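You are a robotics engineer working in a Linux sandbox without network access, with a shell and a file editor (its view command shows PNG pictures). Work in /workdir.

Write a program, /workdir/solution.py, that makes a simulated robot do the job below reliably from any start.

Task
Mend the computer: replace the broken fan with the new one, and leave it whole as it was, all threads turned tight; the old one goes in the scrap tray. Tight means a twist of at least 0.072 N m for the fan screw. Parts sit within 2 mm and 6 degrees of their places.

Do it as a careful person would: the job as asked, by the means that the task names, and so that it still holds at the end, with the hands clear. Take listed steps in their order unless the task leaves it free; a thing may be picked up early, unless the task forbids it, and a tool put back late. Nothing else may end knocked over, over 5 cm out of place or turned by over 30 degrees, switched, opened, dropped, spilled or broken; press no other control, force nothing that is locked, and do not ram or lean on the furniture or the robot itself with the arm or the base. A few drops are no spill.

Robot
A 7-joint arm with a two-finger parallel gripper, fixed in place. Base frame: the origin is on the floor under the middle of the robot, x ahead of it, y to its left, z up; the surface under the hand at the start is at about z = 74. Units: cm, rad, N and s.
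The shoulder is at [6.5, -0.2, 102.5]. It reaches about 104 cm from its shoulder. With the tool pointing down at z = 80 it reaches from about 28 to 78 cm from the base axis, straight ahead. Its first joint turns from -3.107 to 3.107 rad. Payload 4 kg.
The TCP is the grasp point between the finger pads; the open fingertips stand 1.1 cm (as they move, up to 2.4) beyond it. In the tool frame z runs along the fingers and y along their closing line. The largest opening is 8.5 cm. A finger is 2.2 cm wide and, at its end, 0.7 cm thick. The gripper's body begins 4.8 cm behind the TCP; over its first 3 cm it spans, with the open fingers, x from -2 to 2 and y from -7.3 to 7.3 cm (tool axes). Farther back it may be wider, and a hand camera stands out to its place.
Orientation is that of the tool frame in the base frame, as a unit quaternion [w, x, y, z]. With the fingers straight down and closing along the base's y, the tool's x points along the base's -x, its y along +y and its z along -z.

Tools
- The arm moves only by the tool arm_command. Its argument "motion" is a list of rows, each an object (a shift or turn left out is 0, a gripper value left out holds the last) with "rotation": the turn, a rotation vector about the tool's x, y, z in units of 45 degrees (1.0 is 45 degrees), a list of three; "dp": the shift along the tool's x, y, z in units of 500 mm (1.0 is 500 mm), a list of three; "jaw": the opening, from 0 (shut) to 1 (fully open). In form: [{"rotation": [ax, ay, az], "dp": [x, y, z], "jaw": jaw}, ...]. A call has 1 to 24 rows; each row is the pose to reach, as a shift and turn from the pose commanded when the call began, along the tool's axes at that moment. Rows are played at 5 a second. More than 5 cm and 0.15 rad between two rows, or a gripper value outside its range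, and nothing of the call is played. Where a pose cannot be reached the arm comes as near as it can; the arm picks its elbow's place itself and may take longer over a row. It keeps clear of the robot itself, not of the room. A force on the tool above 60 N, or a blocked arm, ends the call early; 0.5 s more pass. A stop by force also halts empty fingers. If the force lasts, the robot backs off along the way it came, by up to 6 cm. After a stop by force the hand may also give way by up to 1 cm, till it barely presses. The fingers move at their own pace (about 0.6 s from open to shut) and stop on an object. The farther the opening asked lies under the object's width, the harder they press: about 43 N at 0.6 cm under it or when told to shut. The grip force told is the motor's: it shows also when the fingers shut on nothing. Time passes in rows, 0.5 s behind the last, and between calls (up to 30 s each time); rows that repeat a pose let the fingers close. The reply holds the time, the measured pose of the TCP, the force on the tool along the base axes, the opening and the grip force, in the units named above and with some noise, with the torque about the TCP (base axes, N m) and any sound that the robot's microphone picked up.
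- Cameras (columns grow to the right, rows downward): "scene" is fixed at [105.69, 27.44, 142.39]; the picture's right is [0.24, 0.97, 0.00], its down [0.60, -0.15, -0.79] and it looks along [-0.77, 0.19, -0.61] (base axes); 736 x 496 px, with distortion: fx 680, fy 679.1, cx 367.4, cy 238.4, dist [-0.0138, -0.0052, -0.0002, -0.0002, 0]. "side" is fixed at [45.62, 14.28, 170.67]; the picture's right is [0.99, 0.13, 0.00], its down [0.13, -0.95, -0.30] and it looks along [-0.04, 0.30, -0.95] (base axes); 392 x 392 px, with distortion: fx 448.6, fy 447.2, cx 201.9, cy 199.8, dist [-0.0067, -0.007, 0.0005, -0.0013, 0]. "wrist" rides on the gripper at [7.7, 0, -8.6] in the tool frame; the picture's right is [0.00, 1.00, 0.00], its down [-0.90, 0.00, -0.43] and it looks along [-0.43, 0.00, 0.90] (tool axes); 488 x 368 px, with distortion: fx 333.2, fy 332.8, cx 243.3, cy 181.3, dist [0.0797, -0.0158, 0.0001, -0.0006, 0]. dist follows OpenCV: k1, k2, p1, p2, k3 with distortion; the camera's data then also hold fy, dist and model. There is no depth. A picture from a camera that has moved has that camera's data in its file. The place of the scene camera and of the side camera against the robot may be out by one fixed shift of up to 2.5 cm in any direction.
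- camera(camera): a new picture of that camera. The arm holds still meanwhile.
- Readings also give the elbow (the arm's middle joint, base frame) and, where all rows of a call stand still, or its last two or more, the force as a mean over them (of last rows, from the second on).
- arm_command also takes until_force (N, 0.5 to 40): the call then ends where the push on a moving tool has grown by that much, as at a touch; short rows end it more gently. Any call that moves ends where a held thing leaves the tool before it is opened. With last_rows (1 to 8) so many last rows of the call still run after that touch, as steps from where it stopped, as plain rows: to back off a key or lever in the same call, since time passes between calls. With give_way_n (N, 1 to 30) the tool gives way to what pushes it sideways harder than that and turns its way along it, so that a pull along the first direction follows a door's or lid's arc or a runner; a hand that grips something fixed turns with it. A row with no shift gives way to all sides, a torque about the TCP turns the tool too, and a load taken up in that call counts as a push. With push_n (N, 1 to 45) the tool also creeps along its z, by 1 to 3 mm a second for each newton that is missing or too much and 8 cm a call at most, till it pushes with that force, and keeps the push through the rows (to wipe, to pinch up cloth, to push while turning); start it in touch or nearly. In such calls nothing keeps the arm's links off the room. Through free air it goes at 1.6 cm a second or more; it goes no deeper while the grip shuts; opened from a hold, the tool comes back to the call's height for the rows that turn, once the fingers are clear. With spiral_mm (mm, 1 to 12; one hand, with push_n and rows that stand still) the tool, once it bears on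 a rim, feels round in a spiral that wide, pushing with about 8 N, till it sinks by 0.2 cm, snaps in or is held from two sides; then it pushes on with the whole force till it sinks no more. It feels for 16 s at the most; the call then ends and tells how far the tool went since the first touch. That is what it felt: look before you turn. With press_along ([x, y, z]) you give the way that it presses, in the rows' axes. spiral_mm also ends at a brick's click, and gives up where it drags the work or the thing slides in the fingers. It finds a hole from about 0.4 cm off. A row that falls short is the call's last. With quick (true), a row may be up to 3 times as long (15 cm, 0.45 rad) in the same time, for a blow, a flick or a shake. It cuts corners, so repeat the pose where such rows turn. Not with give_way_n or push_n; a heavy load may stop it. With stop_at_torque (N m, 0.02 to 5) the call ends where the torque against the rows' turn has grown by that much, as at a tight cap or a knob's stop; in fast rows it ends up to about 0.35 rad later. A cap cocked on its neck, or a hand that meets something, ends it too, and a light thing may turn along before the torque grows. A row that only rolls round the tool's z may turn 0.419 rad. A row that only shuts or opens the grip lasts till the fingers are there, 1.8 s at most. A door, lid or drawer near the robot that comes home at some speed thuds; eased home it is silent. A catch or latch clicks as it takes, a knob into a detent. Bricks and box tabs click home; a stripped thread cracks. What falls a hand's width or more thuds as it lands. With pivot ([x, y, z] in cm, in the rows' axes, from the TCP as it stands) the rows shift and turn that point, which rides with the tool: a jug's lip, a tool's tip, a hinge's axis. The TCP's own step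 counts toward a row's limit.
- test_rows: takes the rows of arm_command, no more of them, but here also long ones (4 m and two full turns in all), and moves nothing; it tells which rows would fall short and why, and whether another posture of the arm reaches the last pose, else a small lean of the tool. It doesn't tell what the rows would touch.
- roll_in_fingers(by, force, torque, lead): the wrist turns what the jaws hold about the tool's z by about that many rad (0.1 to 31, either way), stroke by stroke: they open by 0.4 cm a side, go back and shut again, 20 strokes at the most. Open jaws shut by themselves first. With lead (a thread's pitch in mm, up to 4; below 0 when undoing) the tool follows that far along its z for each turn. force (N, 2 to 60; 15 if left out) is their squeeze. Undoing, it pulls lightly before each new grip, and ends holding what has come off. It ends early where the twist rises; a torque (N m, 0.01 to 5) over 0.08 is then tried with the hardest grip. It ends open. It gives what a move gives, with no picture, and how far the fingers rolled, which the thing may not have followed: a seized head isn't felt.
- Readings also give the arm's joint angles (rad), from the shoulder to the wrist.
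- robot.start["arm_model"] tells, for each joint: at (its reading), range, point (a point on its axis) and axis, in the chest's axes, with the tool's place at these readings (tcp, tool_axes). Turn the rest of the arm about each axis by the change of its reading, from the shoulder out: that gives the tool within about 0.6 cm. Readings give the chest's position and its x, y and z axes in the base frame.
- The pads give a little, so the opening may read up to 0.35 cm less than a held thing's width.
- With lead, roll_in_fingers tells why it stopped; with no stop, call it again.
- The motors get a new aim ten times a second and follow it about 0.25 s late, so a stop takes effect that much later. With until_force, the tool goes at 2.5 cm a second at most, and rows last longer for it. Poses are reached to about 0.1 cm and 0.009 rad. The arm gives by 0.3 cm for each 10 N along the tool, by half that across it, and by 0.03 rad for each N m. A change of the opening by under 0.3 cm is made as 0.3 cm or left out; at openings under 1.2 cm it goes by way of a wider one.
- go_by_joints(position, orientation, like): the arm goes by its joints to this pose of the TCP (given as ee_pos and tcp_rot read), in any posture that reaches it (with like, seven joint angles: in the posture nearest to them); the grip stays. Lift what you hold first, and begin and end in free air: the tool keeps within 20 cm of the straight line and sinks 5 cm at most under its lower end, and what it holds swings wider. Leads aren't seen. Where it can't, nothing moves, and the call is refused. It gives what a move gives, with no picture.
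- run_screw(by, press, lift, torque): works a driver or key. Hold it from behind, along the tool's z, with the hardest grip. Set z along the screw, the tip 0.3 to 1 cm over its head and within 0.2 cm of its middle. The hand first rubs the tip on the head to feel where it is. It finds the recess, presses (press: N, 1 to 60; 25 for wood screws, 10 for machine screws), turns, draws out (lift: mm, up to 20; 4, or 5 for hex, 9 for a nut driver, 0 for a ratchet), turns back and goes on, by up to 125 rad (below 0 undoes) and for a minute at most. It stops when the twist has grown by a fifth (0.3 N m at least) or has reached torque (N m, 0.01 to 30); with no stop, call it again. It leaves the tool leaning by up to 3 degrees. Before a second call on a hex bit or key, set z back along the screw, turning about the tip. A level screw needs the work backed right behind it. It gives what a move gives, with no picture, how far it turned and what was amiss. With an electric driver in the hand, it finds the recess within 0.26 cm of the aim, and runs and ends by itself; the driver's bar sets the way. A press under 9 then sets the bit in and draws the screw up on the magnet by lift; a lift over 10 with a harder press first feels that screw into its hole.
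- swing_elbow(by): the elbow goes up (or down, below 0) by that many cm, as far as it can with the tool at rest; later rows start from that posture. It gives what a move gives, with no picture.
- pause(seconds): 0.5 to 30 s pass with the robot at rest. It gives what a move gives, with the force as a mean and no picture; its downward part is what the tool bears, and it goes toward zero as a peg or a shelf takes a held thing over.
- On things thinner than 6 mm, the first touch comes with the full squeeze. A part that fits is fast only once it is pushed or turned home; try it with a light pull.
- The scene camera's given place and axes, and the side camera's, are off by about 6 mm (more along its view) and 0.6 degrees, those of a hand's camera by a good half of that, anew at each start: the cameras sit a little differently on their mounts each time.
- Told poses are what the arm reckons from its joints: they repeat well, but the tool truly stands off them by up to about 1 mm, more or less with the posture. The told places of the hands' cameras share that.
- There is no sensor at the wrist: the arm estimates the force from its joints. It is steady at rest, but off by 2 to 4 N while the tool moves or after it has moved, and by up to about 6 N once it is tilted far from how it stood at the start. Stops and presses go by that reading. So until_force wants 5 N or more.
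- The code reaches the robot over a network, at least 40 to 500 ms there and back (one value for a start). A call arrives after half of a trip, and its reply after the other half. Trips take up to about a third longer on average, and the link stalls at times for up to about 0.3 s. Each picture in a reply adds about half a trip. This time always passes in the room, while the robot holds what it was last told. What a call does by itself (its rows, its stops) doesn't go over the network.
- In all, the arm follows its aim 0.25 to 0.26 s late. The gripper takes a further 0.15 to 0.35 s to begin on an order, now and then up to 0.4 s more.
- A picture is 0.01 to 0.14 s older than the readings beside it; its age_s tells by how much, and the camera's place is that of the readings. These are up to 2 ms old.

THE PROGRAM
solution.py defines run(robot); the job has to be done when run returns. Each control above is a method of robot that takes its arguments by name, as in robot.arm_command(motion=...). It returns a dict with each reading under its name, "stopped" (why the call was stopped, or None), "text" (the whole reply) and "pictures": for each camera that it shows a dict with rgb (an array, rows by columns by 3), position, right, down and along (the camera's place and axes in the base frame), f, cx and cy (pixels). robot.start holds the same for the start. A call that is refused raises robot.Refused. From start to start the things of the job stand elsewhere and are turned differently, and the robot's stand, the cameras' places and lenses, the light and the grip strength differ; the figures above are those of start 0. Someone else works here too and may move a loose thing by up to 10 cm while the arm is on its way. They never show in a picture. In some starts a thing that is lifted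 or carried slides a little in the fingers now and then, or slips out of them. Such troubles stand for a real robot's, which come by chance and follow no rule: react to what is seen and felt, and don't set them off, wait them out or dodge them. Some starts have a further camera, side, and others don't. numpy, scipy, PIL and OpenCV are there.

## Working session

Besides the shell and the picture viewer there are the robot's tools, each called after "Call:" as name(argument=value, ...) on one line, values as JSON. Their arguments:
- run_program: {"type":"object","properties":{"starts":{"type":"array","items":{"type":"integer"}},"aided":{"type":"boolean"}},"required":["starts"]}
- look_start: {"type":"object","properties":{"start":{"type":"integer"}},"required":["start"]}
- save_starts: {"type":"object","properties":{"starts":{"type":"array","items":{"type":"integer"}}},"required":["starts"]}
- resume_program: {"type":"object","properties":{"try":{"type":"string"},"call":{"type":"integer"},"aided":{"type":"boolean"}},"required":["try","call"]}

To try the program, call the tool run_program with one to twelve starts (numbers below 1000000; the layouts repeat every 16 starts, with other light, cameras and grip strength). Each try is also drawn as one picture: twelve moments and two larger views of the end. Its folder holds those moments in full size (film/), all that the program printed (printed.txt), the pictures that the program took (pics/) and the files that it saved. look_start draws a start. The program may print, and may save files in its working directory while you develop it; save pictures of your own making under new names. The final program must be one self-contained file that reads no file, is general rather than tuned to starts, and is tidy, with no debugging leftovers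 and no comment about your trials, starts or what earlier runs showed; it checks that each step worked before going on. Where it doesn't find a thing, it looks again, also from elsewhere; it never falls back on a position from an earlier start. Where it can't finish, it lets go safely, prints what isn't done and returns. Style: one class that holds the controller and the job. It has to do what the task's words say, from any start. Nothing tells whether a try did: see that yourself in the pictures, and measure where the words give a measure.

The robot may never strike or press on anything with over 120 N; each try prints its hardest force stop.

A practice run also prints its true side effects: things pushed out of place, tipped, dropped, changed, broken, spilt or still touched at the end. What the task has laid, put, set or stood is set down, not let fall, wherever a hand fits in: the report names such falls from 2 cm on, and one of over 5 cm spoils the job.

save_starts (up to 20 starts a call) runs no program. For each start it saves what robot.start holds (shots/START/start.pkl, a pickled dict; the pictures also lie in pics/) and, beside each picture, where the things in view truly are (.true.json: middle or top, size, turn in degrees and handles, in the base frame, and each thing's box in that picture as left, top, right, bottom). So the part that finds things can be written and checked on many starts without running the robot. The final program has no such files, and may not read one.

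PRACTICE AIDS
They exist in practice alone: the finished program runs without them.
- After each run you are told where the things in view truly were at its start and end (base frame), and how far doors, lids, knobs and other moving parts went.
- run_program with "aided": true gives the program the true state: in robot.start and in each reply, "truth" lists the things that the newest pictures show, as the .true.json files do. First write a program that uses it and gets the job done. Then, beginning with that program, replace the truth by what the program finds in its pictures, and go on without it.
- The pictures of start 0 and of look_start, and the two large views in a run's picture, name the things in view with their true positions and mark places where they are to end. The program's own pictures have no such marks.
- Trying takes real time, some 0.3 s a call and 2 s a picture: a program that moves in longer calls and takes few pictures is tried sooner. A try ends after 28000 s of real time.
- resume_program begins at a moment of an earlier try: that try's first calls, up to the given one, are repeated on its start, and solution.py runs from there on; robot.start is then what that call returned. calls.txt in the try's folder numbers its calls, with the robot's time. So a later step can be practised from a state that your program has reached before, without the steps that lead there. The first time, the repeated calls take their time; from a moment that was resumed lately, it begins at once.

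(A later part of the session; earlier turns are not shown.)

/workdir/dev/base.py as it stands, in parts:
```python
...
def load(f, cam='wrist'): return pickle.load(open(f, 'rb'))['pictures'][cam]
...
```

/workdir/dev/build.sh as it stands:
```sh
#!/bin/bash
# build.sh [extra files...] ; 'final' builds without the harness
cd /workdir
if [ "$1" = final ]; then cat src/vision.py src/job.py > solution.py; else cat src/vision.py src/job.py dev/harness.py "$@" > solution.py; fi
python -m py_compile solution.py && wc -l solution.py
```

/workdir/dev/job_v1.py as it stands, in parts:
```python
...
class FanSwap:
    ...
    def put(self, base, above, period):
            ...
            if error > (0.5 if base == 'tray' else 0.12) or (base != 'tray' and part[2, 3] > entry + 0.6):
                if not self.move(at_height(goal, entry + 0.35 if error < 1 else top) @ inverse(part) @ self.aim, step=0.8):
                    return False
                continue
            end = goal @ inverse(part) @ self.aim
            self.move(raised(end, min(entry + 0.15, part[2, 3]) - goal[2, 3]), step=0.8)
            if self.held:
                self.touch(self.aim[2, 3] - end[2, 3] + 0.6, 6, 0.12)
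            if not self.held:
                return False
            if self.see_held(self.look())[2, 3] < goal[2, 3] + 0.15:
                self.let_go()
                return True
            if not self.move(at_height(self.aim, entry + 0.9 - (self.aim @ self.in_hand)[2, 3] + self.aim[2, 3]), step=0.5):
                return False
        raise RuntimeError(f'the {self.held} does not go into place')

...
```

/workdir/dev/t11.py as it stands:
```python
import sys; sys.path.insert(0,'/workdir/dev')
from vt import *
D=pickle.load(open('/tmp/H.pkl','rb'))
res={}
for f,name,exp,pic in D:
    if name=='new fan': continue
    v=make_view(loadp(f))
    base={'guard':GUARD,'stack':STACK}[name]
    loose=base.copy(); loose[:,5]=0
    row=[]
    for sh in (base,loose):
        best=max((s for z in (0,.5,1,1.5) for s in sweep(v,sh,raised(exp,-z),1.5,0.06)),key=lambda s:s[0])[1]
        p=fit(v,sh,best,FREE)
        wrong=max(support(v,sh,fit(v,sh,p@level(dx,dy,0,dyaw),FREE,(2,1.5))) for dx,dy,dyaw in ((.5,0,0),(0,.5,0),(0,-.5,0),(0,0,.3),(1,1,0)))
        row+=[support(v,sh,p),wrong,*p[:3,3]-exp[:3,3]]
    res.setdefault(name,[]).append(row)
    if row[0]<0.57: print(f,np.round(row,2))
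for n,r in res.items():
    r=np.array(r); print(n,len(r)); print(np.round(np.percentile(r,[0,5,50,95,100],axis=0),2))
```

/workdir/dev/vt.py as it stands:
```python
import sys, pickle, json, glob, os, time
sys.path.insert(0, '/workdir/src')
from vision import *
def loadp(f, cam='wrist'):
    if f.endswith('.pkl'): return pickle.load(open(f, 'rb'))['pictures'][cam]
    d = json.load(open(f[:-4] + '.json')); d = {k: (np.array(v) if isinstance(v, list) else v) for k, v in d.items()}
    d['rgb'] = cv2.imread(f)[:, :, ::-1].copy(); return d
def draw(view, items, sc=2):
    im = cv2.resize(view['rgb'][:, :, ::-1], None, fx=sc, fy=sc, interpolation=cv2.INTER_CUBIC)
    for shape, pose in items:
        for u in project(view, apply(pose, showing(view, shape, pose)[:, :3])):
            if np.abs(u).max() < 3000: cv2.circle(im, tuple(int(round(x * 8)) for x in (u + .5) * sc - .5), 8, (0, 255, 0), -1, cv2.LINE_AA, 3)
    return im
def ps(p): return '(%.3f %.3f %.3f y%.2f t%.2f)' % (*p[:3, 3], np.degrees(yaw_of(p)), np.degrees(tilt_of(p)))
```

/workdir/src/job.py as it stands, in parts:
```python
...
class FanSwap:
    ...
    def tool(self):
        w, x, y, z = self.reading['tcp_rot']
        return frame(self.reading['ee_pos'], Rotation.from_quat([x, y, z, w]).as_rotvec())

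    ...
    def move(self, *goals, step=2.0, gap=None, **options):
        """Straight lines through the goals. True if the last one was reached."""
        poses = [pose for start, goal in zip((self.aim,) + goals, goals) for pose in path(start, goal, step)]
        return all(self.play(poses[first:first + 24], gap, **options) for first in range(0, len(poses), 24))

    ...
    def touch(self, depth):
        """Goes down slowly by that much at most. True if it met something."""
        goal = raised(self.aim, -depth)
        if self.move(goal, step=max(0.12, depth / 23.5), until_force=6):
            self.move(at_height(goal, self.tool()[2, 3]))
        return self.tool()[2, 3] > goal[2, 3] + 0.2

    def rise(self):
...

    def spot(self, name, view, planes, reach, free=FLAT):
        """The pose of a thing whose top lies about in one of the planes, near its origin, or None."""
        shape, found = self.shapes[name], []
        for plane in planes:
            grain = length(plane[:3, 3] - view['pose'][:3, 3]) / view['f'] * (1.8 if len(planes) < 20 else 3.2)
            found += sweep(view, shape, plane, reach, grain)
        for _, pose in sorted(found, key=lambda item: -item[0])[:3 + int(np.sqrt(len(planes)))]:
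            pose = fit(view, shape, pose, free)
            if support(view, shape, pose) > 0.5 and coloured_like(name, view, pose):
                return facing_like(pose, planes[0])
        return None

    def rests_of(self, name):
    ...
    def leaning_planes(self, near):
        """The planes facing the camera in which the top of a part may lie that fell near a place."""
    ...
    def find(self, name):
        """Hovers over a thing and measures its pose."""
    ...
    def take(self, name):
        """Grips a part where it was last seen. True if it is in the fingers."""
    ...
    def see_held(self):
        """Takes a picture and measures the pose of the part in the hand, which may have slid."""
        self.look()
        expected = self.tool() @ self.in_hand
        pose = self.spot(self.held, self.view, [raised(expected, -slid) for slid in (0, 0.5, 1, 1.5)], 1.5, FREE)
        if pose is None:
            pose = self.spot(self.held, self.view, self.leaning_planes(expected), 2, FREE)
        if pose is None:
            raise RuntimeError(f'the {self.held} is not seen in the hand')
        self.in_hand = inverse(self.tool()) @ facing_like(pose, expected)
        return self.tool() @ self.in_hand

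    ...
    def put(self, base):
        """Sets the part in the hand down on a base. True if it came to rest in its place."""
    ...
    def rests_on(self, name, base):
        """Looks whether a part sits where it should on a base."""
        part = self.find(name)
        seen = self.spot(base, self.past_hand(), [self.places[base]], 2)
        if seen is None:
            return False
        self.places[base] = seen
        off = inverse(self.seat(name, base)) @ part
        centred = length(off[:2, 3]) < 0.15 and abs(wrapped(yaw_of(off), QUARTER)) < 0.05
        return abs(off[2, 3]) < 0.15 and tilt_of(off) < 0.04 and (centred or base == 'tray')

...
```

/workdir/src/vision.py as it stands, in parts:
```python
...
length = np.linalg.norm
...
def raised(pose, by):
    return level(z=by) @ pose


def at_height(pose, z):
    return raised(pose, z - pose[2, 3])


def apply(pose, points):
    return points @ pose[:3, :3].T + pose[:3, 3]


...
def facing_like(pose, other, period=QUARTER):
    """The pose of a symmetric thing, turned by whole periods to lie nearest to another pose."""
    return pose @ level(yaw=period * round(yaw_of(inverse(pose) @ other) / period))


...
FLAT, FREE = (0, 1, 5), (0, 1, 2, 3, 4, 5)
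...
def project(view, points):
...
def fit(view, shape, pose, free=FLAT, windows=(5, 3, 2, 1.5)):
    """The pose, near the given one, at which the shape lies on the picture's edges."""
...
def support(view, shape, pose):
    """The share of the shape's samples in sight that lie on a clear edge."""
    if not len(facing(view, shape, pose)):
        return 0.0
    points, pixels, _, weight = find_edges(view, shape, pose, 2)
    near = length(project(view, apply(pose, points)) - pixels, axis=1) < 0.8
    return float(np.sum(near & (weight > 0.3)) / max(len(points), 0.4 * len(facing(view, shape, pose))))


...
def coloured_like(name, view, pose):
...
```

View /workdir/dev/out.png

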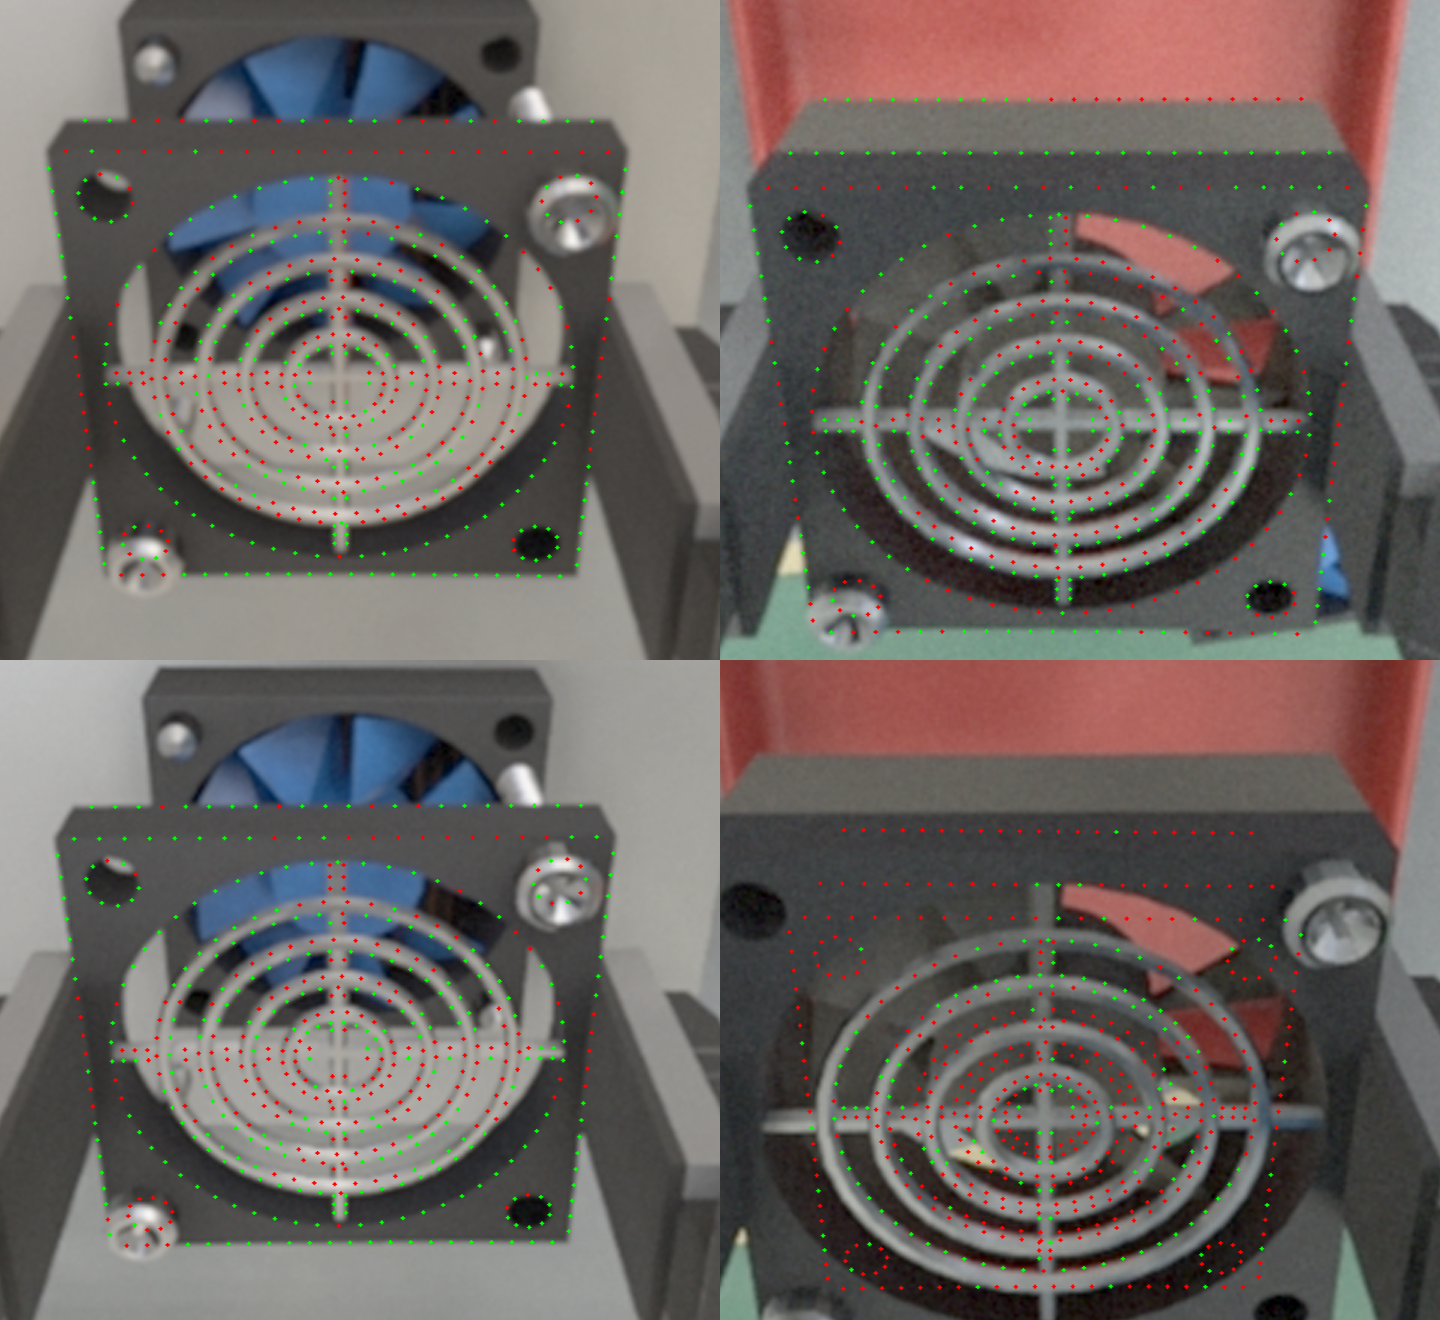

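```bash
cd /workdir && grep -E 'INJECT|grasp_of|recognise|\} (take|put|rests)' runs/039_start39/log.txt | awk '$1>380 || /INJ/' | sed -E 's/ +/ /g' | cut -c1-150 | head -40
```

```text
 381.0 recognise(tray, (37.87 50.41 76.19 y73.4 t0.0)) -> (37.58 50.78 76.19 y71.8 t0.0)
 385.4 recognise(stack, (55.21 42.91 80.69 y1.3 t0.0)) -> (55.20 42.96 80.69 y0.9 t0.0)
 385.4 grasp_of(stack, (55.20 42.96 80.69 y0.9 t0.0)) -> (55.20 42.96 80.48 y90.9 t0.0)
 391.8 } take -> True
INJECT stack h 3.0
 398.2 } put -> False
 401.8 recognise(stack, (55.27 42.94 83.70 y0.8 t0.2)) -> (55.24 42.98 80.69 y0.7 t0.0)
 401.8 grasp_of(stack, (55.24 42.98 80.69 y0.7 t0.0)) -> (55.24 42.98 80.48 y90.7 t0.0)
 412.4 } take -> True
 434.3 } put -> True
 438.6 recognise(stack, (37.56 50.60 76.74 y71.9 t0.6)) -> (37.53 50.53 76.69 y71.8 t0.0)
 438.6 } rests_on -> True
 442.9 recognise(new fan, (33.87 38.41 75.49 y8.2 t0.0)) -> (33.24 38.47 75.49 y9.8 t0.0)
 442.9 grasp_of(new fan, (33.24 38.47 75.49 y9.8 t0.0)) -> (33.24 38.47 76.08 y99.8 t0.0)
 451.8 } take -> True
INJECT new fan h 2.6
 458.2 } put -> False
 462.1 recognise(new fan, (33.27 38.42 78.07 y9.8 t0.2)) -> (33.36 38.53 75.49 y8.8 t0.0)
 462.1 grasp_of(new fan, (33.36 38.53 75.49 y8.8 t0.0)) -> (33.36 38.53 76.08 y98.8 t0.0)
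 473.3 } take -> True
 498.1 } put -> True
 501.8 recognise(new fan, (55.42 43.04 79.89 y0.9 t0.2)) -> (55.43 43.03 79.89 y0.9 t0.0)
 501.8 } rests_on -> True
 507.0 recognise(guard, (37.53 50.53 76.69 y71.8 t0.0)) -> (37.55 50.53 76.69 y71.7 t0.0)
 507.0 grasp_of(guard, (37.55 50.53 76.69 y71.7 t0.0)) -> (37.55 50.53 77.83 y161.7 t0.0)
 513.6 } take -> True
INJECT guard h 3.4
 520.4 } put -> False
 523.9 recognise(guard, (37.57 50.53 80.07 y71.8 t0.2)) -> (37.59 50.59 76.69 y73.4 t0.0)
 523.9 grasp_of(guard, (37.59 50.59 76.69 y73.4 t0.0)) -> (37.59 50.59 77.83 y163.4 t0.0)
 535.0 } take -> True
 556.1 } put -> True
 559.6 recognise(guard, (55.46 42.95 80.74 y0.9 t0.1)) -> (55.44 43.00 80.69 y0.8 t0.0)
 559.6 } rests_on -> True
 559.6 recognise(computer, (55.41 42.98 78.39 y1.0 t0.0)) -> (55.41 42.99 78.39 y0.9 t0.0)
 666.3 recognise(computer, (55.41 42.99 78.39 y0.9 t0.0)) -> (55.41 43.01 78.39 y0.7 t0.0)
 761.5 recognise(computer, (55.41 43.01 78.39 y0.7 t0.0)) -> (55.40 43.00 78.39 y0.6 t0.0)
 873.0 recognise(computer, (55.40 43.00 78.39 y0.6 t0.0)) -> (55.44 43.04 78.39 y0.5 t0.0)
 977.6 recognise(computer, (55.44 43.04 78.39 y0.5 t0.0)) -> (55.45 43.05 78.39 y0.5 t0.0)
 977.6 grasp_of(stack, (55.45 43.05 80.69 y0.5 t0.0)) -> (55.45 43.05 80.48 y90.5 t0.0)
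```

```bash
cd /workdir && cat runs/039_start39/pics/194_wrist.json; echo; grep -E 'spot\((guard|stack|new fan), view, \[4' runs/039_start39/log.txt | sed -E 's/ +/ /g'; python - <<'EOF'
import pickle,glob,numpy as np
from scipy.spatial.transform import Rotation as R
for k in range(76):
    s=pickle.load(open(f'/workdir/shots/{k}/start.pkl','rb')); p=s['pictures']['wrist']
    w,x,y,z=s['tcp_rot']; M=R.from_quat([x,y,z,w]).as_matrix()
    if k<20 or k==39: print(k,p['rgb'].shape,p['f'],np.round(M.T@(np.array(p['position'])-s['ee_pos']),1),np.round(M.T@p['along'],2),list(s['pictures']), s['pictures']['scene']['f'])
EOF
```

```text
{"position": [44.92, 48.4, 92.46], "right": [-0.3129, -0.9498, -0.0002], "down": [-0.8593, 0.283, 0.4262], "along": [-0.4047, 0.1335, -0.9046], "f": 333.2, "cx": 243.3, "cy": 181.3, "fy": 332.8, "dist": [0.0797, -0.0158, 0.0001, -0.0006, 0], "model": "radial", "age_s": 0.053}
 420.9 spot(stack, view, [4:(37.57 50.77 84.05 y71.7 t0.3)], 1.500, n6) -> (37.65 50.80 84.08 y71.9 t0.6) sup 0.59
 430.9 spot(stack, view, [4:(37.59 50.62 76.75 y71.8 t0.5)], 1.500, n6) -> (37.56 50.60 76.74 y71.9 t0.6) sup 0.63
 479.3 spot(new fan, view, [4:(55.20 42.87 82.89 y1.5 t0.5)], 1.500, n6) -> (55.25 42.95 82.85 y1.4 t0.4) sup 0.89
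 487.2 spot(new fan, view, [4:(55.41 42.97 82.38 y0.9 t0.1)], 1.500, n6) -> (55.46 42.99 82.39 y1.0 t0.2) sup 0.88
 495.3 spot(new fan, view, [4:(55.44 43.01 79.87 y0.9 t0.3)], 1.500, n6) -> (55.42 43.04 79.89 y0.9 t0.2) sup 0.86
 540.9 spot(guard, view, [4:(55.43 42.93 84.00 y1.1 t0.3)], 1.500, n6) -> (55.48 43.04 84.05 y1.2 t0.0) sup 0.57
 544.9 spot(guard, view, [4:(55.39 42.96 83.19 y0.5 t0.0)], 1.500, n6) -> (55.38 42.97 83.19 y0.4 t0.1) sup 0.65
 552.9 spot(guard, view, [4:(55.41 43.02 80.77 y1.0 t0.1)], 1.500, n6) -> (55.46 42.95 80.74 y0.9 t0.1) sup 0.73
0 (368, 488, 3) 333.2 [ 7.6 -0.1 -8.6] [-0.43  0.    0.9 ] ['scene', 'wrist', 'side'] 680.0
1 (368, 488, 3) 333.2 [ 7.6  0.  -8.6] [-0.43  0.    0.9 ] ['scene', 'wrist', 'side'] 681.0
2 (368, 488, 3) 333.2 [ 7.6  0.1 -8.6] [-0.43  0.    0.9 ] ['scene', 'wrist', 'side'] 681.0
3 (368, 488, 3) 333.2 [ 7.8 -0.  -8.6] [-0.43 -0.    0.9 ] ['scene', 'wrist', 'side'] 681.0
4 (368, 488, 3) 333.2 [ 7.7  0.  -8.6] [-0.43  0.    0.9 ] ['scene', 'wrist', 'side'] 681.0
5 (368, 488, 3) 333.2 [ 7.7 -0.  -8.6] [-0.43 -0.    0.9 ] ['scene', 'wrist', 'side'] 681.0
6 (368, 488, 3) 333.2 [ 7.8 -0.1 -8.6] [-0.43  0.    0.9 ] ['scene', 'wrist', 'side'] 681.0
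7 (368, 488, 3) 333.2 [ 7.7  0.1 -8.6] [-0.43  0.    0.9 ] ['scene', 'wrist', 'side'] 621.0
8 (368, 488, 3) 333.2 [ 7.7  0.1 -8.6] [-0.43  0.    0.9 ] ['scene', 'wrist', 'side'] 681.0
9 (368, 488, 3) 333.2 [ 7.6  0.  -8.6] [-0.43 -0.    0.9 ] ['scene', 'wrist', 'side'] 635.9
10 (368, 488, 3) 333.2 [ 7.8  0.  -8.6] [-0.43 -0.    0.9 ] ['scene', 'wrist', 'side'] 666.6
11 (368, 488, 3) 333.2 [ 7.6 -0.  -8.6] [-0.43  0.    0.9 ] ['scene', 'wrist', 'side'] 681.0
12 (368, 488, 3) 333.2 [ 7.7 -0.  -8.6] [-0.43 -0.    0.9 ] ['scene', 'wrist', 'side'] 680.9
13 (368, 488, 3) 333.2 [ 7.8  0.  -8.6] [-0.43 -0.    0.9 ] ['scene', 'wrist', 'side'] 610.1
14 (368, 488, 3) 333.2 [ 7.7  0.1 -8.6] [-0.43  0.    0.9 ] ['scene', 'wrist', 'side'] 681.0
15 (368, 488, 3) 333.2 [ 7.7 -0.1 -8.6] [-0.43  0.    0.9 ] ['scene', 'wrist', 'side'] 681.0
16 (368, 488, 3) 333.2 [ 7.6  0.  -8.6] [-0.43  0.    0.9 ] ['scene', 'wrist', 'side'] 677.8
17 (368, 488, 3) 333.2 [ 7.6 -0.1 -8.6] [-0.43  0.    0.9 ] ['scene', 'wrist', 'side'] 681.0
18 (368, 488, 3) 333.2 [ 7.6  0.  -8.6] [-0.43  0.    0.9 ] ['scene', 'wrist', 'side'] 681.0
19 (368, 488, 3) 333.2 [ 7.6 -0.1 -8.6] [-0.43 -0.    0.9 ] ['scene', 'wrist', 'side'] 681.0
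39 (368, 488, 3) 333.2 [ 7.6  0.  -8.6] [-0.43 -0.    0.9 ] ['scene', 'wrist', 'side'] 649.3
```

```bash
cd /workdir && python -c "
import cv2,numpy as np
a=cv2.imread('runs/039_start39/pics/194_wrist.png');b=cv2.imread('runs/035_start5/pics/161_wrist.png');c=cv2.imread('runs/039_start39/pics/262_wrist.png');print(a.shape,b.shape,c.shape)
import glob,collections
for d in sorted(glob.glob('runs/03[589]*')): print(d,collections.Counter(cv2.imread(f).shape for f in glob.glob(d+'/pics/*wrist.png')))
"; cat runs/035_start5/pics/161_wrist.json
```

```text
(368, 488, 3) (368, 488, 3) (368, 488, 3)
runs/035_start13 Counter({(368, 488, 3): 43})
runs/035_start19 Counter({(368, 488, 3): 39})
runs/035_start2 Counter({(368, 488, 3): 39})
runs/035_start4 Counter({(368, 488, 3): 39})
runs/035_start5 Counter({(368, 488, 3): 39})
runs/035_start8 Counter({(368, 488, 3): 46})
runs/038_start13 Counter({(368, 488, 3): 43})
runs/038_start32 Counter({(368, 488, 3): 41})
runs/038_start33 Counter({(368, 488, 3): 43})
runs/038_start35 Counter({(368, 488, 3): 39})
runs/038_start38 Counter({(368, 488, 3): 39})
runs/038_start8 Counter({(368, 488, 3): 42})
runs/039_start36 Counter({(368, 488, 3): 45})
runs/039_start37 Counter({(368, 488, 3): 46})
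runs/039_start39 Counter({(368, 488, 3): 48})
runs/039_start41 Counter({(368, 488, 3): 14})
runs/039_start42 Counter({(368, 488, 3): 34})
runs/039_start43 Counter({(368, 488, 3): 14})
runs/039_start44 Counter({(368, 488, 3): 47})
runs/039_start46 Counter({(368, 488, 3): 53})
{"position": [37.57, 53.8, 92.42], "right": [-0.1286, -0.9917, 0.0043], "down": [-0.8957, 0.118, 0.4287], "along": [-0.4256, 0.0513, -0.9034], "f": 333.2, "cx": 243.3, "cy": 181.3, "fy": 332.8, "dist": [0.0797, -0.0158, 0.0001, -0.0006, 0], "model": "radial", "age_s": 0.038}
```

```bash
cd /workdir && python -c "
import cv2,numpy as np
a=cv2.imread('runs/039_start39/pics/194_wrist.png');b=cv2.imread('runs/035_start5/pics/161_wrist.png')
cv2.imwrite('dev/out.png',np.hstack([a,b]))"; ls -la runs/039_start39/pics | sed -n 1,12p; cat runs/039_start39/pics/000_wrist.json;  cat runs/039_start39/pics/197_wrist.json
```

```text
total 12244
drwxr-xr-x 2 agent agent   4096 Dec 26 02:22 .
drwxr-xr-x 4 agent agent   4096 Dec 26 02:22 ..
-rw-r--r-- 1 agent agent    275 Jan  1  1970 000_scene.json
-rw-r--r-- 1 agent agent 478265 Jan  1  1970 000_scene.png
-rw-r--r-- 1 agent agent    275 Jan  1  1970 000_side.json
-rw-r--r-- 1 agent agent 223613 Jan  1  1970 000_side.png
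-rw-r--r-- 1 agent agent    270 Jan  1  1970 000_wrist.json
-rw-r--r-- 1 agent agent 239143 Jan  1  1970 000_wrist.png
-rw-r--r-- 1 agent agent    275 Jan  1  1970 006_wrist.json
-rw-r--r-- 1 agent agent 243643 Jan  1  1970 006_wrist.png
-rw-r--r-- 1 agent agent    272 Jan  1  1970 010_wrist.json
{"position": [38.15, 4.76, 111.47], "right": [-0.0019, 1.0, 0.001], "down": [0.9019, 0.0013, 0.4317], "along": [0.4317, 0.0017, -0.9019], "f": 333.2, "cx": 243.3, "cy": 181.3, "fy": 332.8, "dist": [0.0797, -0.0158, 0.0001, -0.0006, 0], "model": "radial", "age_s": 0.046}{"position": [44.84, 48.25, 85.13], "right": [-0.3143, -0.9493, 0.0072], "down": [-0.8582, 0.2874, 0.4252], "along": [-0.4058, 0.1275, -0.905], "f": 333.2, "cx": 243.3, "cy": 181.3, "fy": 332.8, "dist": [0.0797, -0.0158, 0.0001, -0.0006, 0], "model": "radial", "age_s": 0.051}
```

View /workdir/dev/out.png

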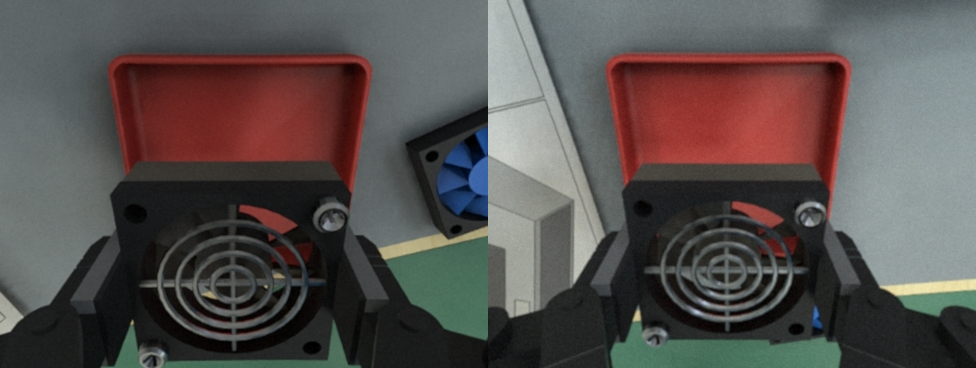

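```bash
cd /workdir && python - <<'EOF'
s=open('src/job.py').read()
def rep(a,b):
    global s
    assert s.count(a)==1,(a,s.count(a))
    s=s.replace(a,b)
rep('''        if self.move(goal, step=max(0.12, depth / 23.5), until_force=6):
            self.move(at_height(goal, self.tool()[2, 3]))
        return self.tool()[2, 3] > goal[2, 3] + 0.2
''','''        ran_out = self.move(goal, step=max(0.12, depth / 23.5), until_force=6)
        reached = at_height(goal, self.tool()[2, 3])
        if ran_out:
            self.move(reached)
        self.aim = reached
        return reached[2, 3] > goal[2, 3] + 0.2
''')
rep('''    def spot(self, name, view, planes, reach, free=FLAT):''','''    def spot(self, name, view, planes, reach, free=FLAT, least=0.5):''')
rep('''        for _, pose in sorted(found, key=lambda item: -item[0])[:3 + int(np.sqrt(len(planes)))]:
            pose = fit(view, shape, pose, free)
            if support(view, shape, pose) > 0.5 and coloured_like(name, view, pose):
                return facing_like(pose, planes[0])
        return None
''','''        best = None
        for _, pose in sorted(found, key=lambda item: -item[0])[:3 + int(np.sqrt(len(planes)))]:
            pose = fit(view, shape, pose, free)
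            share = support(view, shape, pose)
            if share > least and coloured_like(name, view, pose):
                best, least = facing_like(pose, planes[0]), share
        return best
''')
rep('''        pose = self.spot(self.held, self.view, [raised(expected, -slid) for slid in (0, 0.5, 1, 1.5)], 1.5, FREE)
        if pose is None:
            pose = self.spot(self.held, self.view, self.leaning_planes(expected), 2, FREE)
''','''        planes = [raised(expected, -slid) for slid in (0, 0.5, 1, 1.5)]
        pose = self.spot(self.held, self.view, planes, 1.5, FREE)
        if pose is None:
            pose = self.spot(self.held, self.view, planes + self.leaning_planes(expected), 2, FREE, least=0.38)
''')
rep('''            self.find(name)
            if self.take(name) and self.put(base) and self.rests_on(name, base):
                return
            if self.held:
                raise RuntimeError(f'the arm was stopped while carrying the {name}')
''','''            if not self.held:
                self.find(name)
                self.take(name)
            if self.held and self.put(base) and self.rests_on(name, base):
                return
''')
open('src/job.py','w').write(s)
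s=open('src/vision.py').read()
rep('''    near = length(project(view, apply(pose, points)) - pixels, axis=1) < 0.8
''','''    leeway = max(0.8, 0.04 * view['f'] / length(pose[:3, 3] - view['pose'][:3, 3]))
    near = length(project(view, apply(pose, points)) - pixels, axis=1) < leeway
''')
open('src/vision.py','w').write(s)
EOF
python dev/t11.py | tail -12; sed 's/^MODE = .A./MODE = "B"/' dev/tortA.py > dev/tortB.py; dev/build.sh dev/tortB.py
```

```text
stack 36
[[ 0.28  0.27 -1.15 -0.3  -1.68  0.39  0.38 -1.16 -0.3  -1.69]
 [ 0.57  0.4  -0.45 -0.2  -0.73  0.54  0.46 -0.39 -0.2  -0.68]
 [ 0.77  0.53 -0.01  0.02  0.05  0.78  0.57 -0.02  0.03  0.05]
 [ 0.91  0.66  0.33  0.51  0.45  0.91  0.66  0.37  0.48  0.27]
 [ 0.92  0.74  0.38  0.85  0.56  0.92  0.76  0.37  0.88  0.28]]
guard 57
[[ 0.3   0.27 -0.27 -0.48 -0.45  0.42  0.38 -0.27 -0.46 -0.45]
 [ 0.61  0.45 -0.23 -0.31 -0.37  0.6   0.48 -0.23 -0.31 -0.37]
 [ 0.84  0.61  0.   -0.02  0.03  0.82  0.62  0.    0.    0.04]
 [ 0.91  0.68  0.41  0.2   0.43  0.91  0.68  0.42  0.2   0.34]
 [ 0.92  0.71  0.45  0.35  0.51  0.92  0.74  0.45  0.2   0.48]]
980 solution.py
```

Call:
run_program(starts=[48,49,50,51,52,53,54,55,56,57,58,59], aided=true)

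```text
start 48: the program ran to its end; ended at 1031 s after 365 calls; force stops 0; side effects: none; picture: runs/040_start48/film.png
truly, at the start (base frame, cm): new fan middle [31.6, 34.4, 74.7], turned -76.0 degrees; finger guard middle [55.0, 42.9, 80.3], turned 0.0 degrees; fan screw middle [52.6, 40.4, 79.5], turned 0.0 degrees; fan screw middle [57.5, 45.3, 79.5], turned 0.0 degrees; broken fan middle [55.0, 42.9, 79.1], turned 0.0 degrees; scrap tray top [37.5, 57.7, 74.4], turned -18.0 degrees
truly, at the end (base frame, cm): new fan middle [55.0, 43.0, 79.1], turned -90.0 degrees; finger guard middle [55.0, 43.0, 80.3], turned 0.0 degrees; fan screw middle [52.5, 40.6, 79.5], turned -16.0 degrees; fan screw middle [57.5, 45.4, 79.5], turned 111.0 degrees; broken fan middle [37.8, 57.8, 75.1], turned 72.0 degrees; scrap tray top [37.5, 57.7, 74.4], turned -18.0 degrees; scrap tray middle [37.5, 57.7, 75.1], turned -18.0 degrees; leaflet middle [48.2, 79.1, 87.3], turned 2.0 degrees; mini computer middle [55.0, 43.0, 77.2], turned 0.0 degrees
INJECT guard f 0.81
The guard slipped out of the fingers.
The new fan is fitted, its screws are tight and the old one lies in the tray.

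start 49: the program ran to its end; ended at 977 s after 359 calls; force stops 0; side effects: none; picture: runs/040_start49/film.png
truly, at the start (base frame, cm): new fan middle [23.9, 44.5, 74.7], turned -155.0 degrees; finger guard middle [45.0, 47.9, 80.3], turned 0.0 degrees; fan screw middle [42.6, 45.4, 79.5], turned 0.0 degrees; fan screw middle [47.5, 50.3, 79.5], turned 0.0 degrees; broken fan middle [45.0, 47.9, 79.1], turned 0.0 degrees; scrap tray top [39.0, 62.6, 74.4], turned 0.0 degrees
truly, at the end (base frame, cm): new fan middle [44.9, 47.9, 79.1], turned 180.0 degrees; finger guard middle [44.9, 47.8, 80.3], turned 0.0 degrees; fan screw middle [42.4, 45.5, 79.5], turned 118.0 degrees; fan screw middle [47.4, 50.3, 79.5], turned 114.0 degrees; broken fan middle [39.3, 62.4, 75.1], turned -1.0 degrees; scrap tray top [39.0, 62.6, 74.4], turned 0.0 degrees; scrap tray middle [39.0, 62.6, 75.1], turned 0.0 degrees; mini computer middle [44.9, 47.9, 77.2], turned 0.0 degrees; leaflet middle [39.5, 81.4, 87.3], turned 3.0 degrees; yellow cross screwdriver middle [61.8, 43.1, 75.5], turned 25.0 degrees
INJECT new fan f 0.87
The new fan slipped out of the fingers.
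The new fan is fitted, its screws are tight and the old one lies in the tray.

start 50: the program ran to its end; ended at 976 s after 350 calls; force stops 0; side effects: none; picture: runs/040_start50/film.png
truly, at the start (base frame, cm): new fan middle [27.7, 36.4, 74.7], turned -85.0 degrees; finger guard middle [40.0, 37.9, 80.3], turned 0.0 degrees; fan screw middle [37.6, 35.4, 79.5], turned 0.0 degrees; fan screw middle [42.5, 40.3, 79.5], turned 0.0 degrees; broken fan middle [40.0, 37.9, 79.1], turned 0.0 degrees; scrap tray top [14.2, 39.8, 74.4], turned 175.0 degrees; scrap tray middle [14.2, 39.8, 75.1], turned 175.0 degrees
truly, at the end (base frame, cm): new fan middle [40.1, 38.0, 79.1], turned -91.0 degrees; finger guard middle [40.1, 37.9, 80.3], turned -1.0 degrees; fan screw middle [37.6, 35.5, 79.5], turned -58.0 degrees; fan screw middle [42.6, 40.4, 79.5], turned 179.0 degrees; broken fan middle [14.4, 39.9, 75.1], turned 85.0 degrees; scrap tray top [14.2, 39.8, 74.4], turned 175.0 degrees; scrap tray middle [14.2, 39.8, 75.1], turned 175.0 degrees; leaflet middle [32.0, 60.9, 87.3], turned -5.0 degrees; mini computer middle [40.1, 37.9, 77.2], turned -1.0 degrees
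INJECT guard f 0.12
The guard slipped out of the fingers.
The new fan is fitted, its screws are tight and the old one lies in the tray.

start 51: the program ran to its end; ended at 920 s after 366 calls; force stops 0; side effects: none; picture: runs/040_start51/film.png
truly, at the start (base frame, cm): new fan middle [27.0, 31.4, 74.7], turned -58.0 degrees; finger guard middle [40.0, 37.9, 80.3], turned 0.0 degrees; fan screw middle [37.6, 35.4, 79.5], turned 0.0 degrees; fan screw middle [42.5, 40.3, 79.5], turned 0.0 degrees; broken fan middle [40.0, 37.9, 79.1], turned 0.0 degrees; scrap tray top [13.7, 35.8, 74.4], turned 177.0 degrees; yellow cross screwdriver middle [56.9, 32.2, 75.5], turned 31.0 degrees; mini computer middle [40.0, 37.9, 77.2], turned 0.0 degrees
truly, at the end (base frame, cm): new fan middle [40.0, 38.0, 79.1], turned -91.0 degrees; finger guard middle [40.0, 37.9, 80.3], turned -1.0 degrees; broken fan middle [13.6, 35.8, 75.1], turned 88.0 degrees; scrap tray top [13.7, 35.8, 74.4], turned 177.0 degrees; scrap tray middle [13.7, 35.8, 75.1], turned 177.0 degrees; mini computer middle [40.0, 38.0, 77.2], turned -1.0 degrees; leaflet middle [45.9, 62.5, 87.3], turned -2.0 degrees
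INJECT new fan f 0.78
The new fan slipped out of the fingers.
The new fan is fitted, its screws are tight and the old one lies in the tray.

start 52: the program ran to its end; ended at 948 s after 341 calls; force stops 0; side effects: none; picture: runs/040_start52/film.png
truly, at the start (base frame, cm): new fan middle [25.6, 40.8, 74.7], turned -90.0 degrees; finger guard middle [50.0, 42.9, 80.3], turned 0.0 degrees; fan screw middle [47.6, 40.4, 79.5], turned 0.0 degrees; fan screw middle [52.5, 45.3, 79.5], turned 0.0 degrees; broken fan middle [50.0, 42.9, 79.1], turned 0.0 degrees; scrap tray top [33.2, 52.7, 74.4], turned 19.0 degrees; mini computer middle [50.0, 42.9, 77.2], turned 0.0 degrees; scrap tray middle [33.2, 52.7, 75.1], turned 19.0 degrees; leaflet middle [36.7, 74.8, 87.3], turned 5.0 degrees; yellow cross screwdriver middle [66.9, 36.4, 75.5], turned 31.0 degrees
truly, at the end (base frame, cm): new fan middle [50.0, 42.9, 79.1], turned -90.0 degrees; finger guard middle [50.0, 42.9, 80.3], turned 0.0 degrees; fan screw middle [47.5, 40.5, 79.5], turned 147.0 degrees; fan screw middle [52.4, 45.3, 79.5], turned 141.0 degrees; broken fan middle [33.2, 52.7, 75.1], turned 18.0 degrees; scrap tray top [33.2, 52.7, 74.4], turned 19.0 degrees; scrap tray middle [33.2, 52.7, 75.1], turned 19.0 degrees; leaflet middle [36.7, 74.8, 87.3], turned 5.0 degrees; mini computer middle [50.0, 42.9, 77.2], turned 0.0 degrees; yellow cross screwdriver middle [66.9, 36.4, 75.5], turned 31.0 degrees
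INJECT stack f 0.14
The new fan is fitted, its screws are tight and the old one lies in the tray.

start 53: the program ran to its end; ended at 965 s after 363 calls; force stops 0; side effects: none; picture: runs/040_start53/film.png
truly, at the start (base frame, cm): new fan middle [19.1, 50.9, 74.7], turned -85.0 degrees; finger guard middle [45.0, 42.9, 80.3], turned 0.0 degrees; fan screw middle [42.6, 40.4, 79.5], turned 0.0 degrees; fan screw middle [47.5, 45.3, 79.5], turned 0.0 degrees; broken fan middle [45.0, 42.9, 79.1], turned 0.0 degrees; scrap tray top [30.3, 54.6, 74.4], turned -7.0 degrees; scrap tray middle [30.3, 54.6, 75.1], turned -7.0 degrees
truly, at the end (base frame, cm): new fan middle [45.0, 43.0, 79.1], turned -91.0 degrees; finger guard middle [45.0, 43.0, 80.3], turned 0.0 degrees; fan screw middle [42.5, 40.6, 79.5], turned 102.0 degrees; fan screw middle [47.5, 45.4, 79.5], turned 144.0 degrees; broken fan middle [30.6, 54.6, 75.1], turned 82.0 degrees; scrap tray top [30.3, 54.7, 74.4], turned -7.0 degrees; scrap tray middle [30.3, 54.7, 75.1], turned -7.0 degrees; leaflet middle [41.9, 72.6, 87.3], turned -1.0 degrees; mini computer middle [45.0, 43.0, 77.2], turned -1.0 degrees; yellow cross screwdriver middle [61.3, 38.2, 75.5], turned 31.0 degrees
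INJECT new fan f 0.41
The new fan slipped out of the fingers.
The new fan is fitted, its screws are tight and the old one lies in the tray.

start 54: the program ran to its end; ended at 990 s after 388 calls; force stops 0; side effects: none; picture: runs/040_start54/film.png
truly, at the start (base frame, cm): new fan middle [33.1, 40.0, 74.7], turned 107.0 degrees; finger guard middle [45.0, 37.9, 80.3], turned 0.0 degrees; fan screw middle [42.6, 35.4, 79.5], turned 0.0 degrees; fan screw middle [47.5, 40.3, 79.5], turned 0.0 degrees; broken fan middle [45.0, 37.9, 79.1], turned 0.0 degrees; scrap tray top [19.8, 42.7, 74.4], turned 91.0 degrees; yellow cross screwdriver middle [62.6, 32.9, 75.5], turned 32.0 degrees; mini computer middle [45.0, 37.9, 77.2], turned 0.0 degrees
truly, at the end (base frame, cm): new fan middle [45.0, 38.0, 79.1], turned 90.0 degrees; finger guard middle [44.9, 37.9, 80.3], turned 0.0 degrees; fan screw middle [42.5, 35.5, 79.5], turned 111.0 degrees; fan screw middle [47.4, 40.4, 79.5], turned 148.0 degrees; broken fan middle [20.0, 42.8, 75.1], turned 91.0 degrees; scrap tray top [19.8, 42.7, 74.4], turned 91.0 degrees; scrap tray middle [19.8, 42.7, 75.1], turned 91.0 degrees; mini computer middle [44.9, 38.0, 77.2], turned 0.0 degrees; leaflet middle [43.6, 66.2, 87.3], turned -4.0 degrees
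INJECT new fan f 0.53
The new fan slipped out of the fingers.
The new fan is fitted, its screws are tight and the old one lies in the tray.

start 55: the program ran to its end; ended at 970 s after 358 calls; force stops 0; side effects: none; picture: runs/040_start55/film.png
truly, at the start (base frame, cm): new fan middle [33.1, 38.4, 74.7], turned -80.0 degrees; finger guard middle [55.0, 42.9, 80.3], turned 0.0 degrees; fan screw middle [52.6, 40.4, 79.5], turned 0.0 degrees; fan screw middle [57.5, 45.3, 79.5], turned 0.0 degrees; broken fan middle [55.0, 42.9, 79.1], turned 0.0 degrees; scrap tray top [37.3, 50.6, 74.4], turned -18.0 degrees; scrap tray middle [37.3, 50.6, 75.1], turned -18.0 degrees; mini computer middle [55.0, 42.9, 77.2], turned 0.0 degrees
truly, at the end (base frame, cm): new fan middle [55.0, 43.0, 79.1], turned -90.0 degrees; finger guard middle [55.0, 42.9, 80.3], turned 0.0 degrees; fan screw middle [52.5, 40.5, 79.5], turned 110.0 degrees; fan screw middle [57.4, 45.4, 79.5], turned 155.0 degrees; broken fan middle [37.6, 50.7, 75.1], turned 72.0 degrees; scrap tray top [37.3, 50.6, 74.4], turned -18.0 degrees; scrap tray middle [37.3, 50.6, 75.1], turned -18.0 degrees; mini computer middle [55.0, 42.9, 77.2], turned 0.0 degrees; leaflet middle [51.9, 78.5, 87.3], turned 3.0 degrees; yellow cross screwdriver middle [72.0, 37.6, 75.5], turned 25.0 degrees
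INJECT stack f 0.93
The stack slipped out of the fingers.
The new fan is fitted, its screws are tight and the old one lies in the tray.

start 56: the program ran to its end; ended at 1229 s after 413 calls; force stops 0; side effects: none; picture: runs/040_start56/film.png
truly, at the start (base frame, cm): new fan middle [26.6, 44.3, 74.7], turned 38.0 degrees; finger guard middle [50.0, 52.9, 80.3], turned 0.0 degrees; fan screw middle [47.6, 50.4, 79.5], turned 0.0 degrees; fan screw middle [52.5, 55.3, 79.5], turned 0.0 degrees; broken fan middle [50.0, 52.9, 79.1], turned 0.0 degrees; scrap tray top [28.8, 64.0, 74.4], turned -5.0 degrees
truly, at the end (base frame, cm): new fan middle [50.0, 52.9, 79.1], turned 0.0 degrees; finger guard middle [50.0, 52.8, 80.3], turned 0.0 degrees; fan screw middle [47.5, 50.4, 79.5], turned -48.0 degrees; fan screw middle [52.4, 55.3, 79.5], turned 125.0 degrees; broken fan middle [29.1, 64.0, 75.1], turned 85.0 degrees; scrap tray top [28.8, 64.0, 74.4], turned -5.0 degrees; scrap tray middle [28.8, 64.0, 75.1], turned -5.0 degrees; mini computer middle [50.0, 52.9, 77.2], turned 0.0 degrees; leaflet middle [63.2, 78.8, 87.3], turned 20.0 degrees
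INJECT stack f 0.26
The stack slipped out of the fingers.
The new fan is fitted, its screws are tight and the old one lies in the tray.

start 57: the program ran to its end; ended at 1002 s after 367 calls; force stops 0; side effects: none; picture: runs/040_start57/film.png
truly, at the start (base frame, cm): new fan middle [29.5, 37.2, 74.7], turned -95.0 degrees; finger guard middle [50.0, 42.9, 80.3], turned 0.0 degrees; fan screw middle [47.6, 40.4, 79.5], turned 0.0 degrees; fan screw middle [52.5, 45.3, 79.5], turned 0.0 degrees; broken fan middle [50.0, 42.9, 79.1], turned 0.0 degrees; scrap tray top [29.3, 52.0, 74.4], turned -6.0 degrees; mini computer middle [50.0, 42.9, 77.2], turned 0.0 degrees; yellow cross screwdriver middle [67.5, 37.4, 75.5], turned 25.0 degrees; scrap tray middle [29.3, 52.0, 75.1], turned -6.0 degrees
truly, at the end (base frame, cm): new fan middle [50.1, 43.0, 79.1], turned 180.0 degrees; finger guard middle [50.0, 42.9, 80.3], turned 0.0 degrees; fan screw middle [47.6, 40.5, 79.5], turned 119.0 degrees; fan screw middle [52.5, 45.4, 79.5], turned 132.0 degrees; broken fan middle [29.6, 52.1, 75.1], turned 85.0 degrees; scrap tray top [29.3, 52.0, 74.4], turned -6.0 degrees; scrap tray middle [29.3, 52.0, 75.1], turned -6.0 degrees; mini computer middle [50.0, 42.9, 77.2], turned 0.0 degrees; leaflet middle [49.1, 77.9, 87.3], turned -3.0 degrees; yellow cross screwdriver middle [67.5, 37.4, 75.5], turned 25.0 degrees
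INJECT new fan f 0.76
The new fan slipped out of the fingers.
The new fan is fitted, its screws are tight and the old one lies in the tray.

start 58: the program ran to its end; ended at 728 s after 210 calls; force stops 0; side effects: none; picture: runs/040_start58/film.png
truly, at the start (base frame, cm): new fan middle [30.4, 29.8, 74.7], turned 25.0 degrees; finger guard middle [45.0, 37.9, 80.3], turned 0.0 degrees; broken fan middle [45.0, 37.9, 79.1], turned 0.0 degrees; scrap tray top [25.4, 47.5, 74.4], turned -82.0 degrees; scrap tray middle [25.4, 47.5, 75.1], turned -82.0 degrees
truly, at the end (base frame, cm): new fan middle [30.4, 29.8, 74.7], turned 25.0 degrees; finger guard middle [32.1, 42.5, 76.9], turned -178.0 degrees; fan screw middle [31.0, 45.0, 79.0], turned -36.0 degrees; broken fan middle [33.2, 42.6, 77.2], turned 179.0 degrees; scrap tray top [25.4, 47.5, 74.4], turned -82.0 degrees; mini computer middle [44.9, 37.7, 77.2], turned 0.0 degrees; leaflet middle [48.9, 71.3, 87.3], turned 18.0 degrees; scrap tray middle [25.4, 47.5, 75.1], turned -82.0 degrees
INJECT stack f 0.41
The stack slipped out of the fingers.
Stopped: the stack was not found. Not done: put the old fan in the tray, fit the new fan, fit the guard, tighten the screws, look the work over.

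start 59: the program ran to its end; ended at 583 s after 210 calls; force stops 0; side effects: none; picture: runs/040_start59/film.png
truly, at the start (base frame, cm): new fan middle [26.5, 38.2, 74.7], turned 108.0 degrees; finger guard middle [40.0, 47.9, 80.3], turned 0.0 degrees; fan screw middle [37.6, 45.4, 79.5], turned 0.0 degrees; fan screw middle [42.5, 50.3, 79.5], turned 0.0 degrees; broken fan middle [40.0, 47.9, 79.1], turned 0.0 degrees; scrap tray top [24.0, 56.5, 74.4], turned -24.0 degrees; yellow cross screwdriver middle [58.0, 42.4, 75.5], turned 36.0 degrees; mini computer middle [40.0, 47.9, 77.2], turned 0.0 degrees
truly, at the end (base frame, cm): new fan middle [26.5, 38.2, 74.7], turned 108.0 degrees; finger guard middle [24.4, 57.3, 74.8], turned 65.0 degrees; fan screw middle [25.6, 54.2, 75.9], turned -131.0 degrees; fan screw middle [23.1, 60.7, 75.9], turned -132.0 degrees; broken fan middle [31.4, 49.1, 76.8], turned 0.0 degrees; scrap tray top [24.2, 57.4, 74.4], turned -25.0 degrees; scrap tray middle [24.2, 57.4, 75.1], turned -25.0 degrees; mini computer middle [40.1, 47.8, 77.2], turned 0.0 degrees; leaflet middle [36.3, 80.5, 87.3], turned -13.0 degrees; yellow cross screwdriver middle [58.0, 42.4, 75.5], turned 36.0 degrees
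Stopped: the stack is not on the tray. Not done: put the old fan in the tray, fit the new fan, fit the guard, tighten the screws, look the work over.
```

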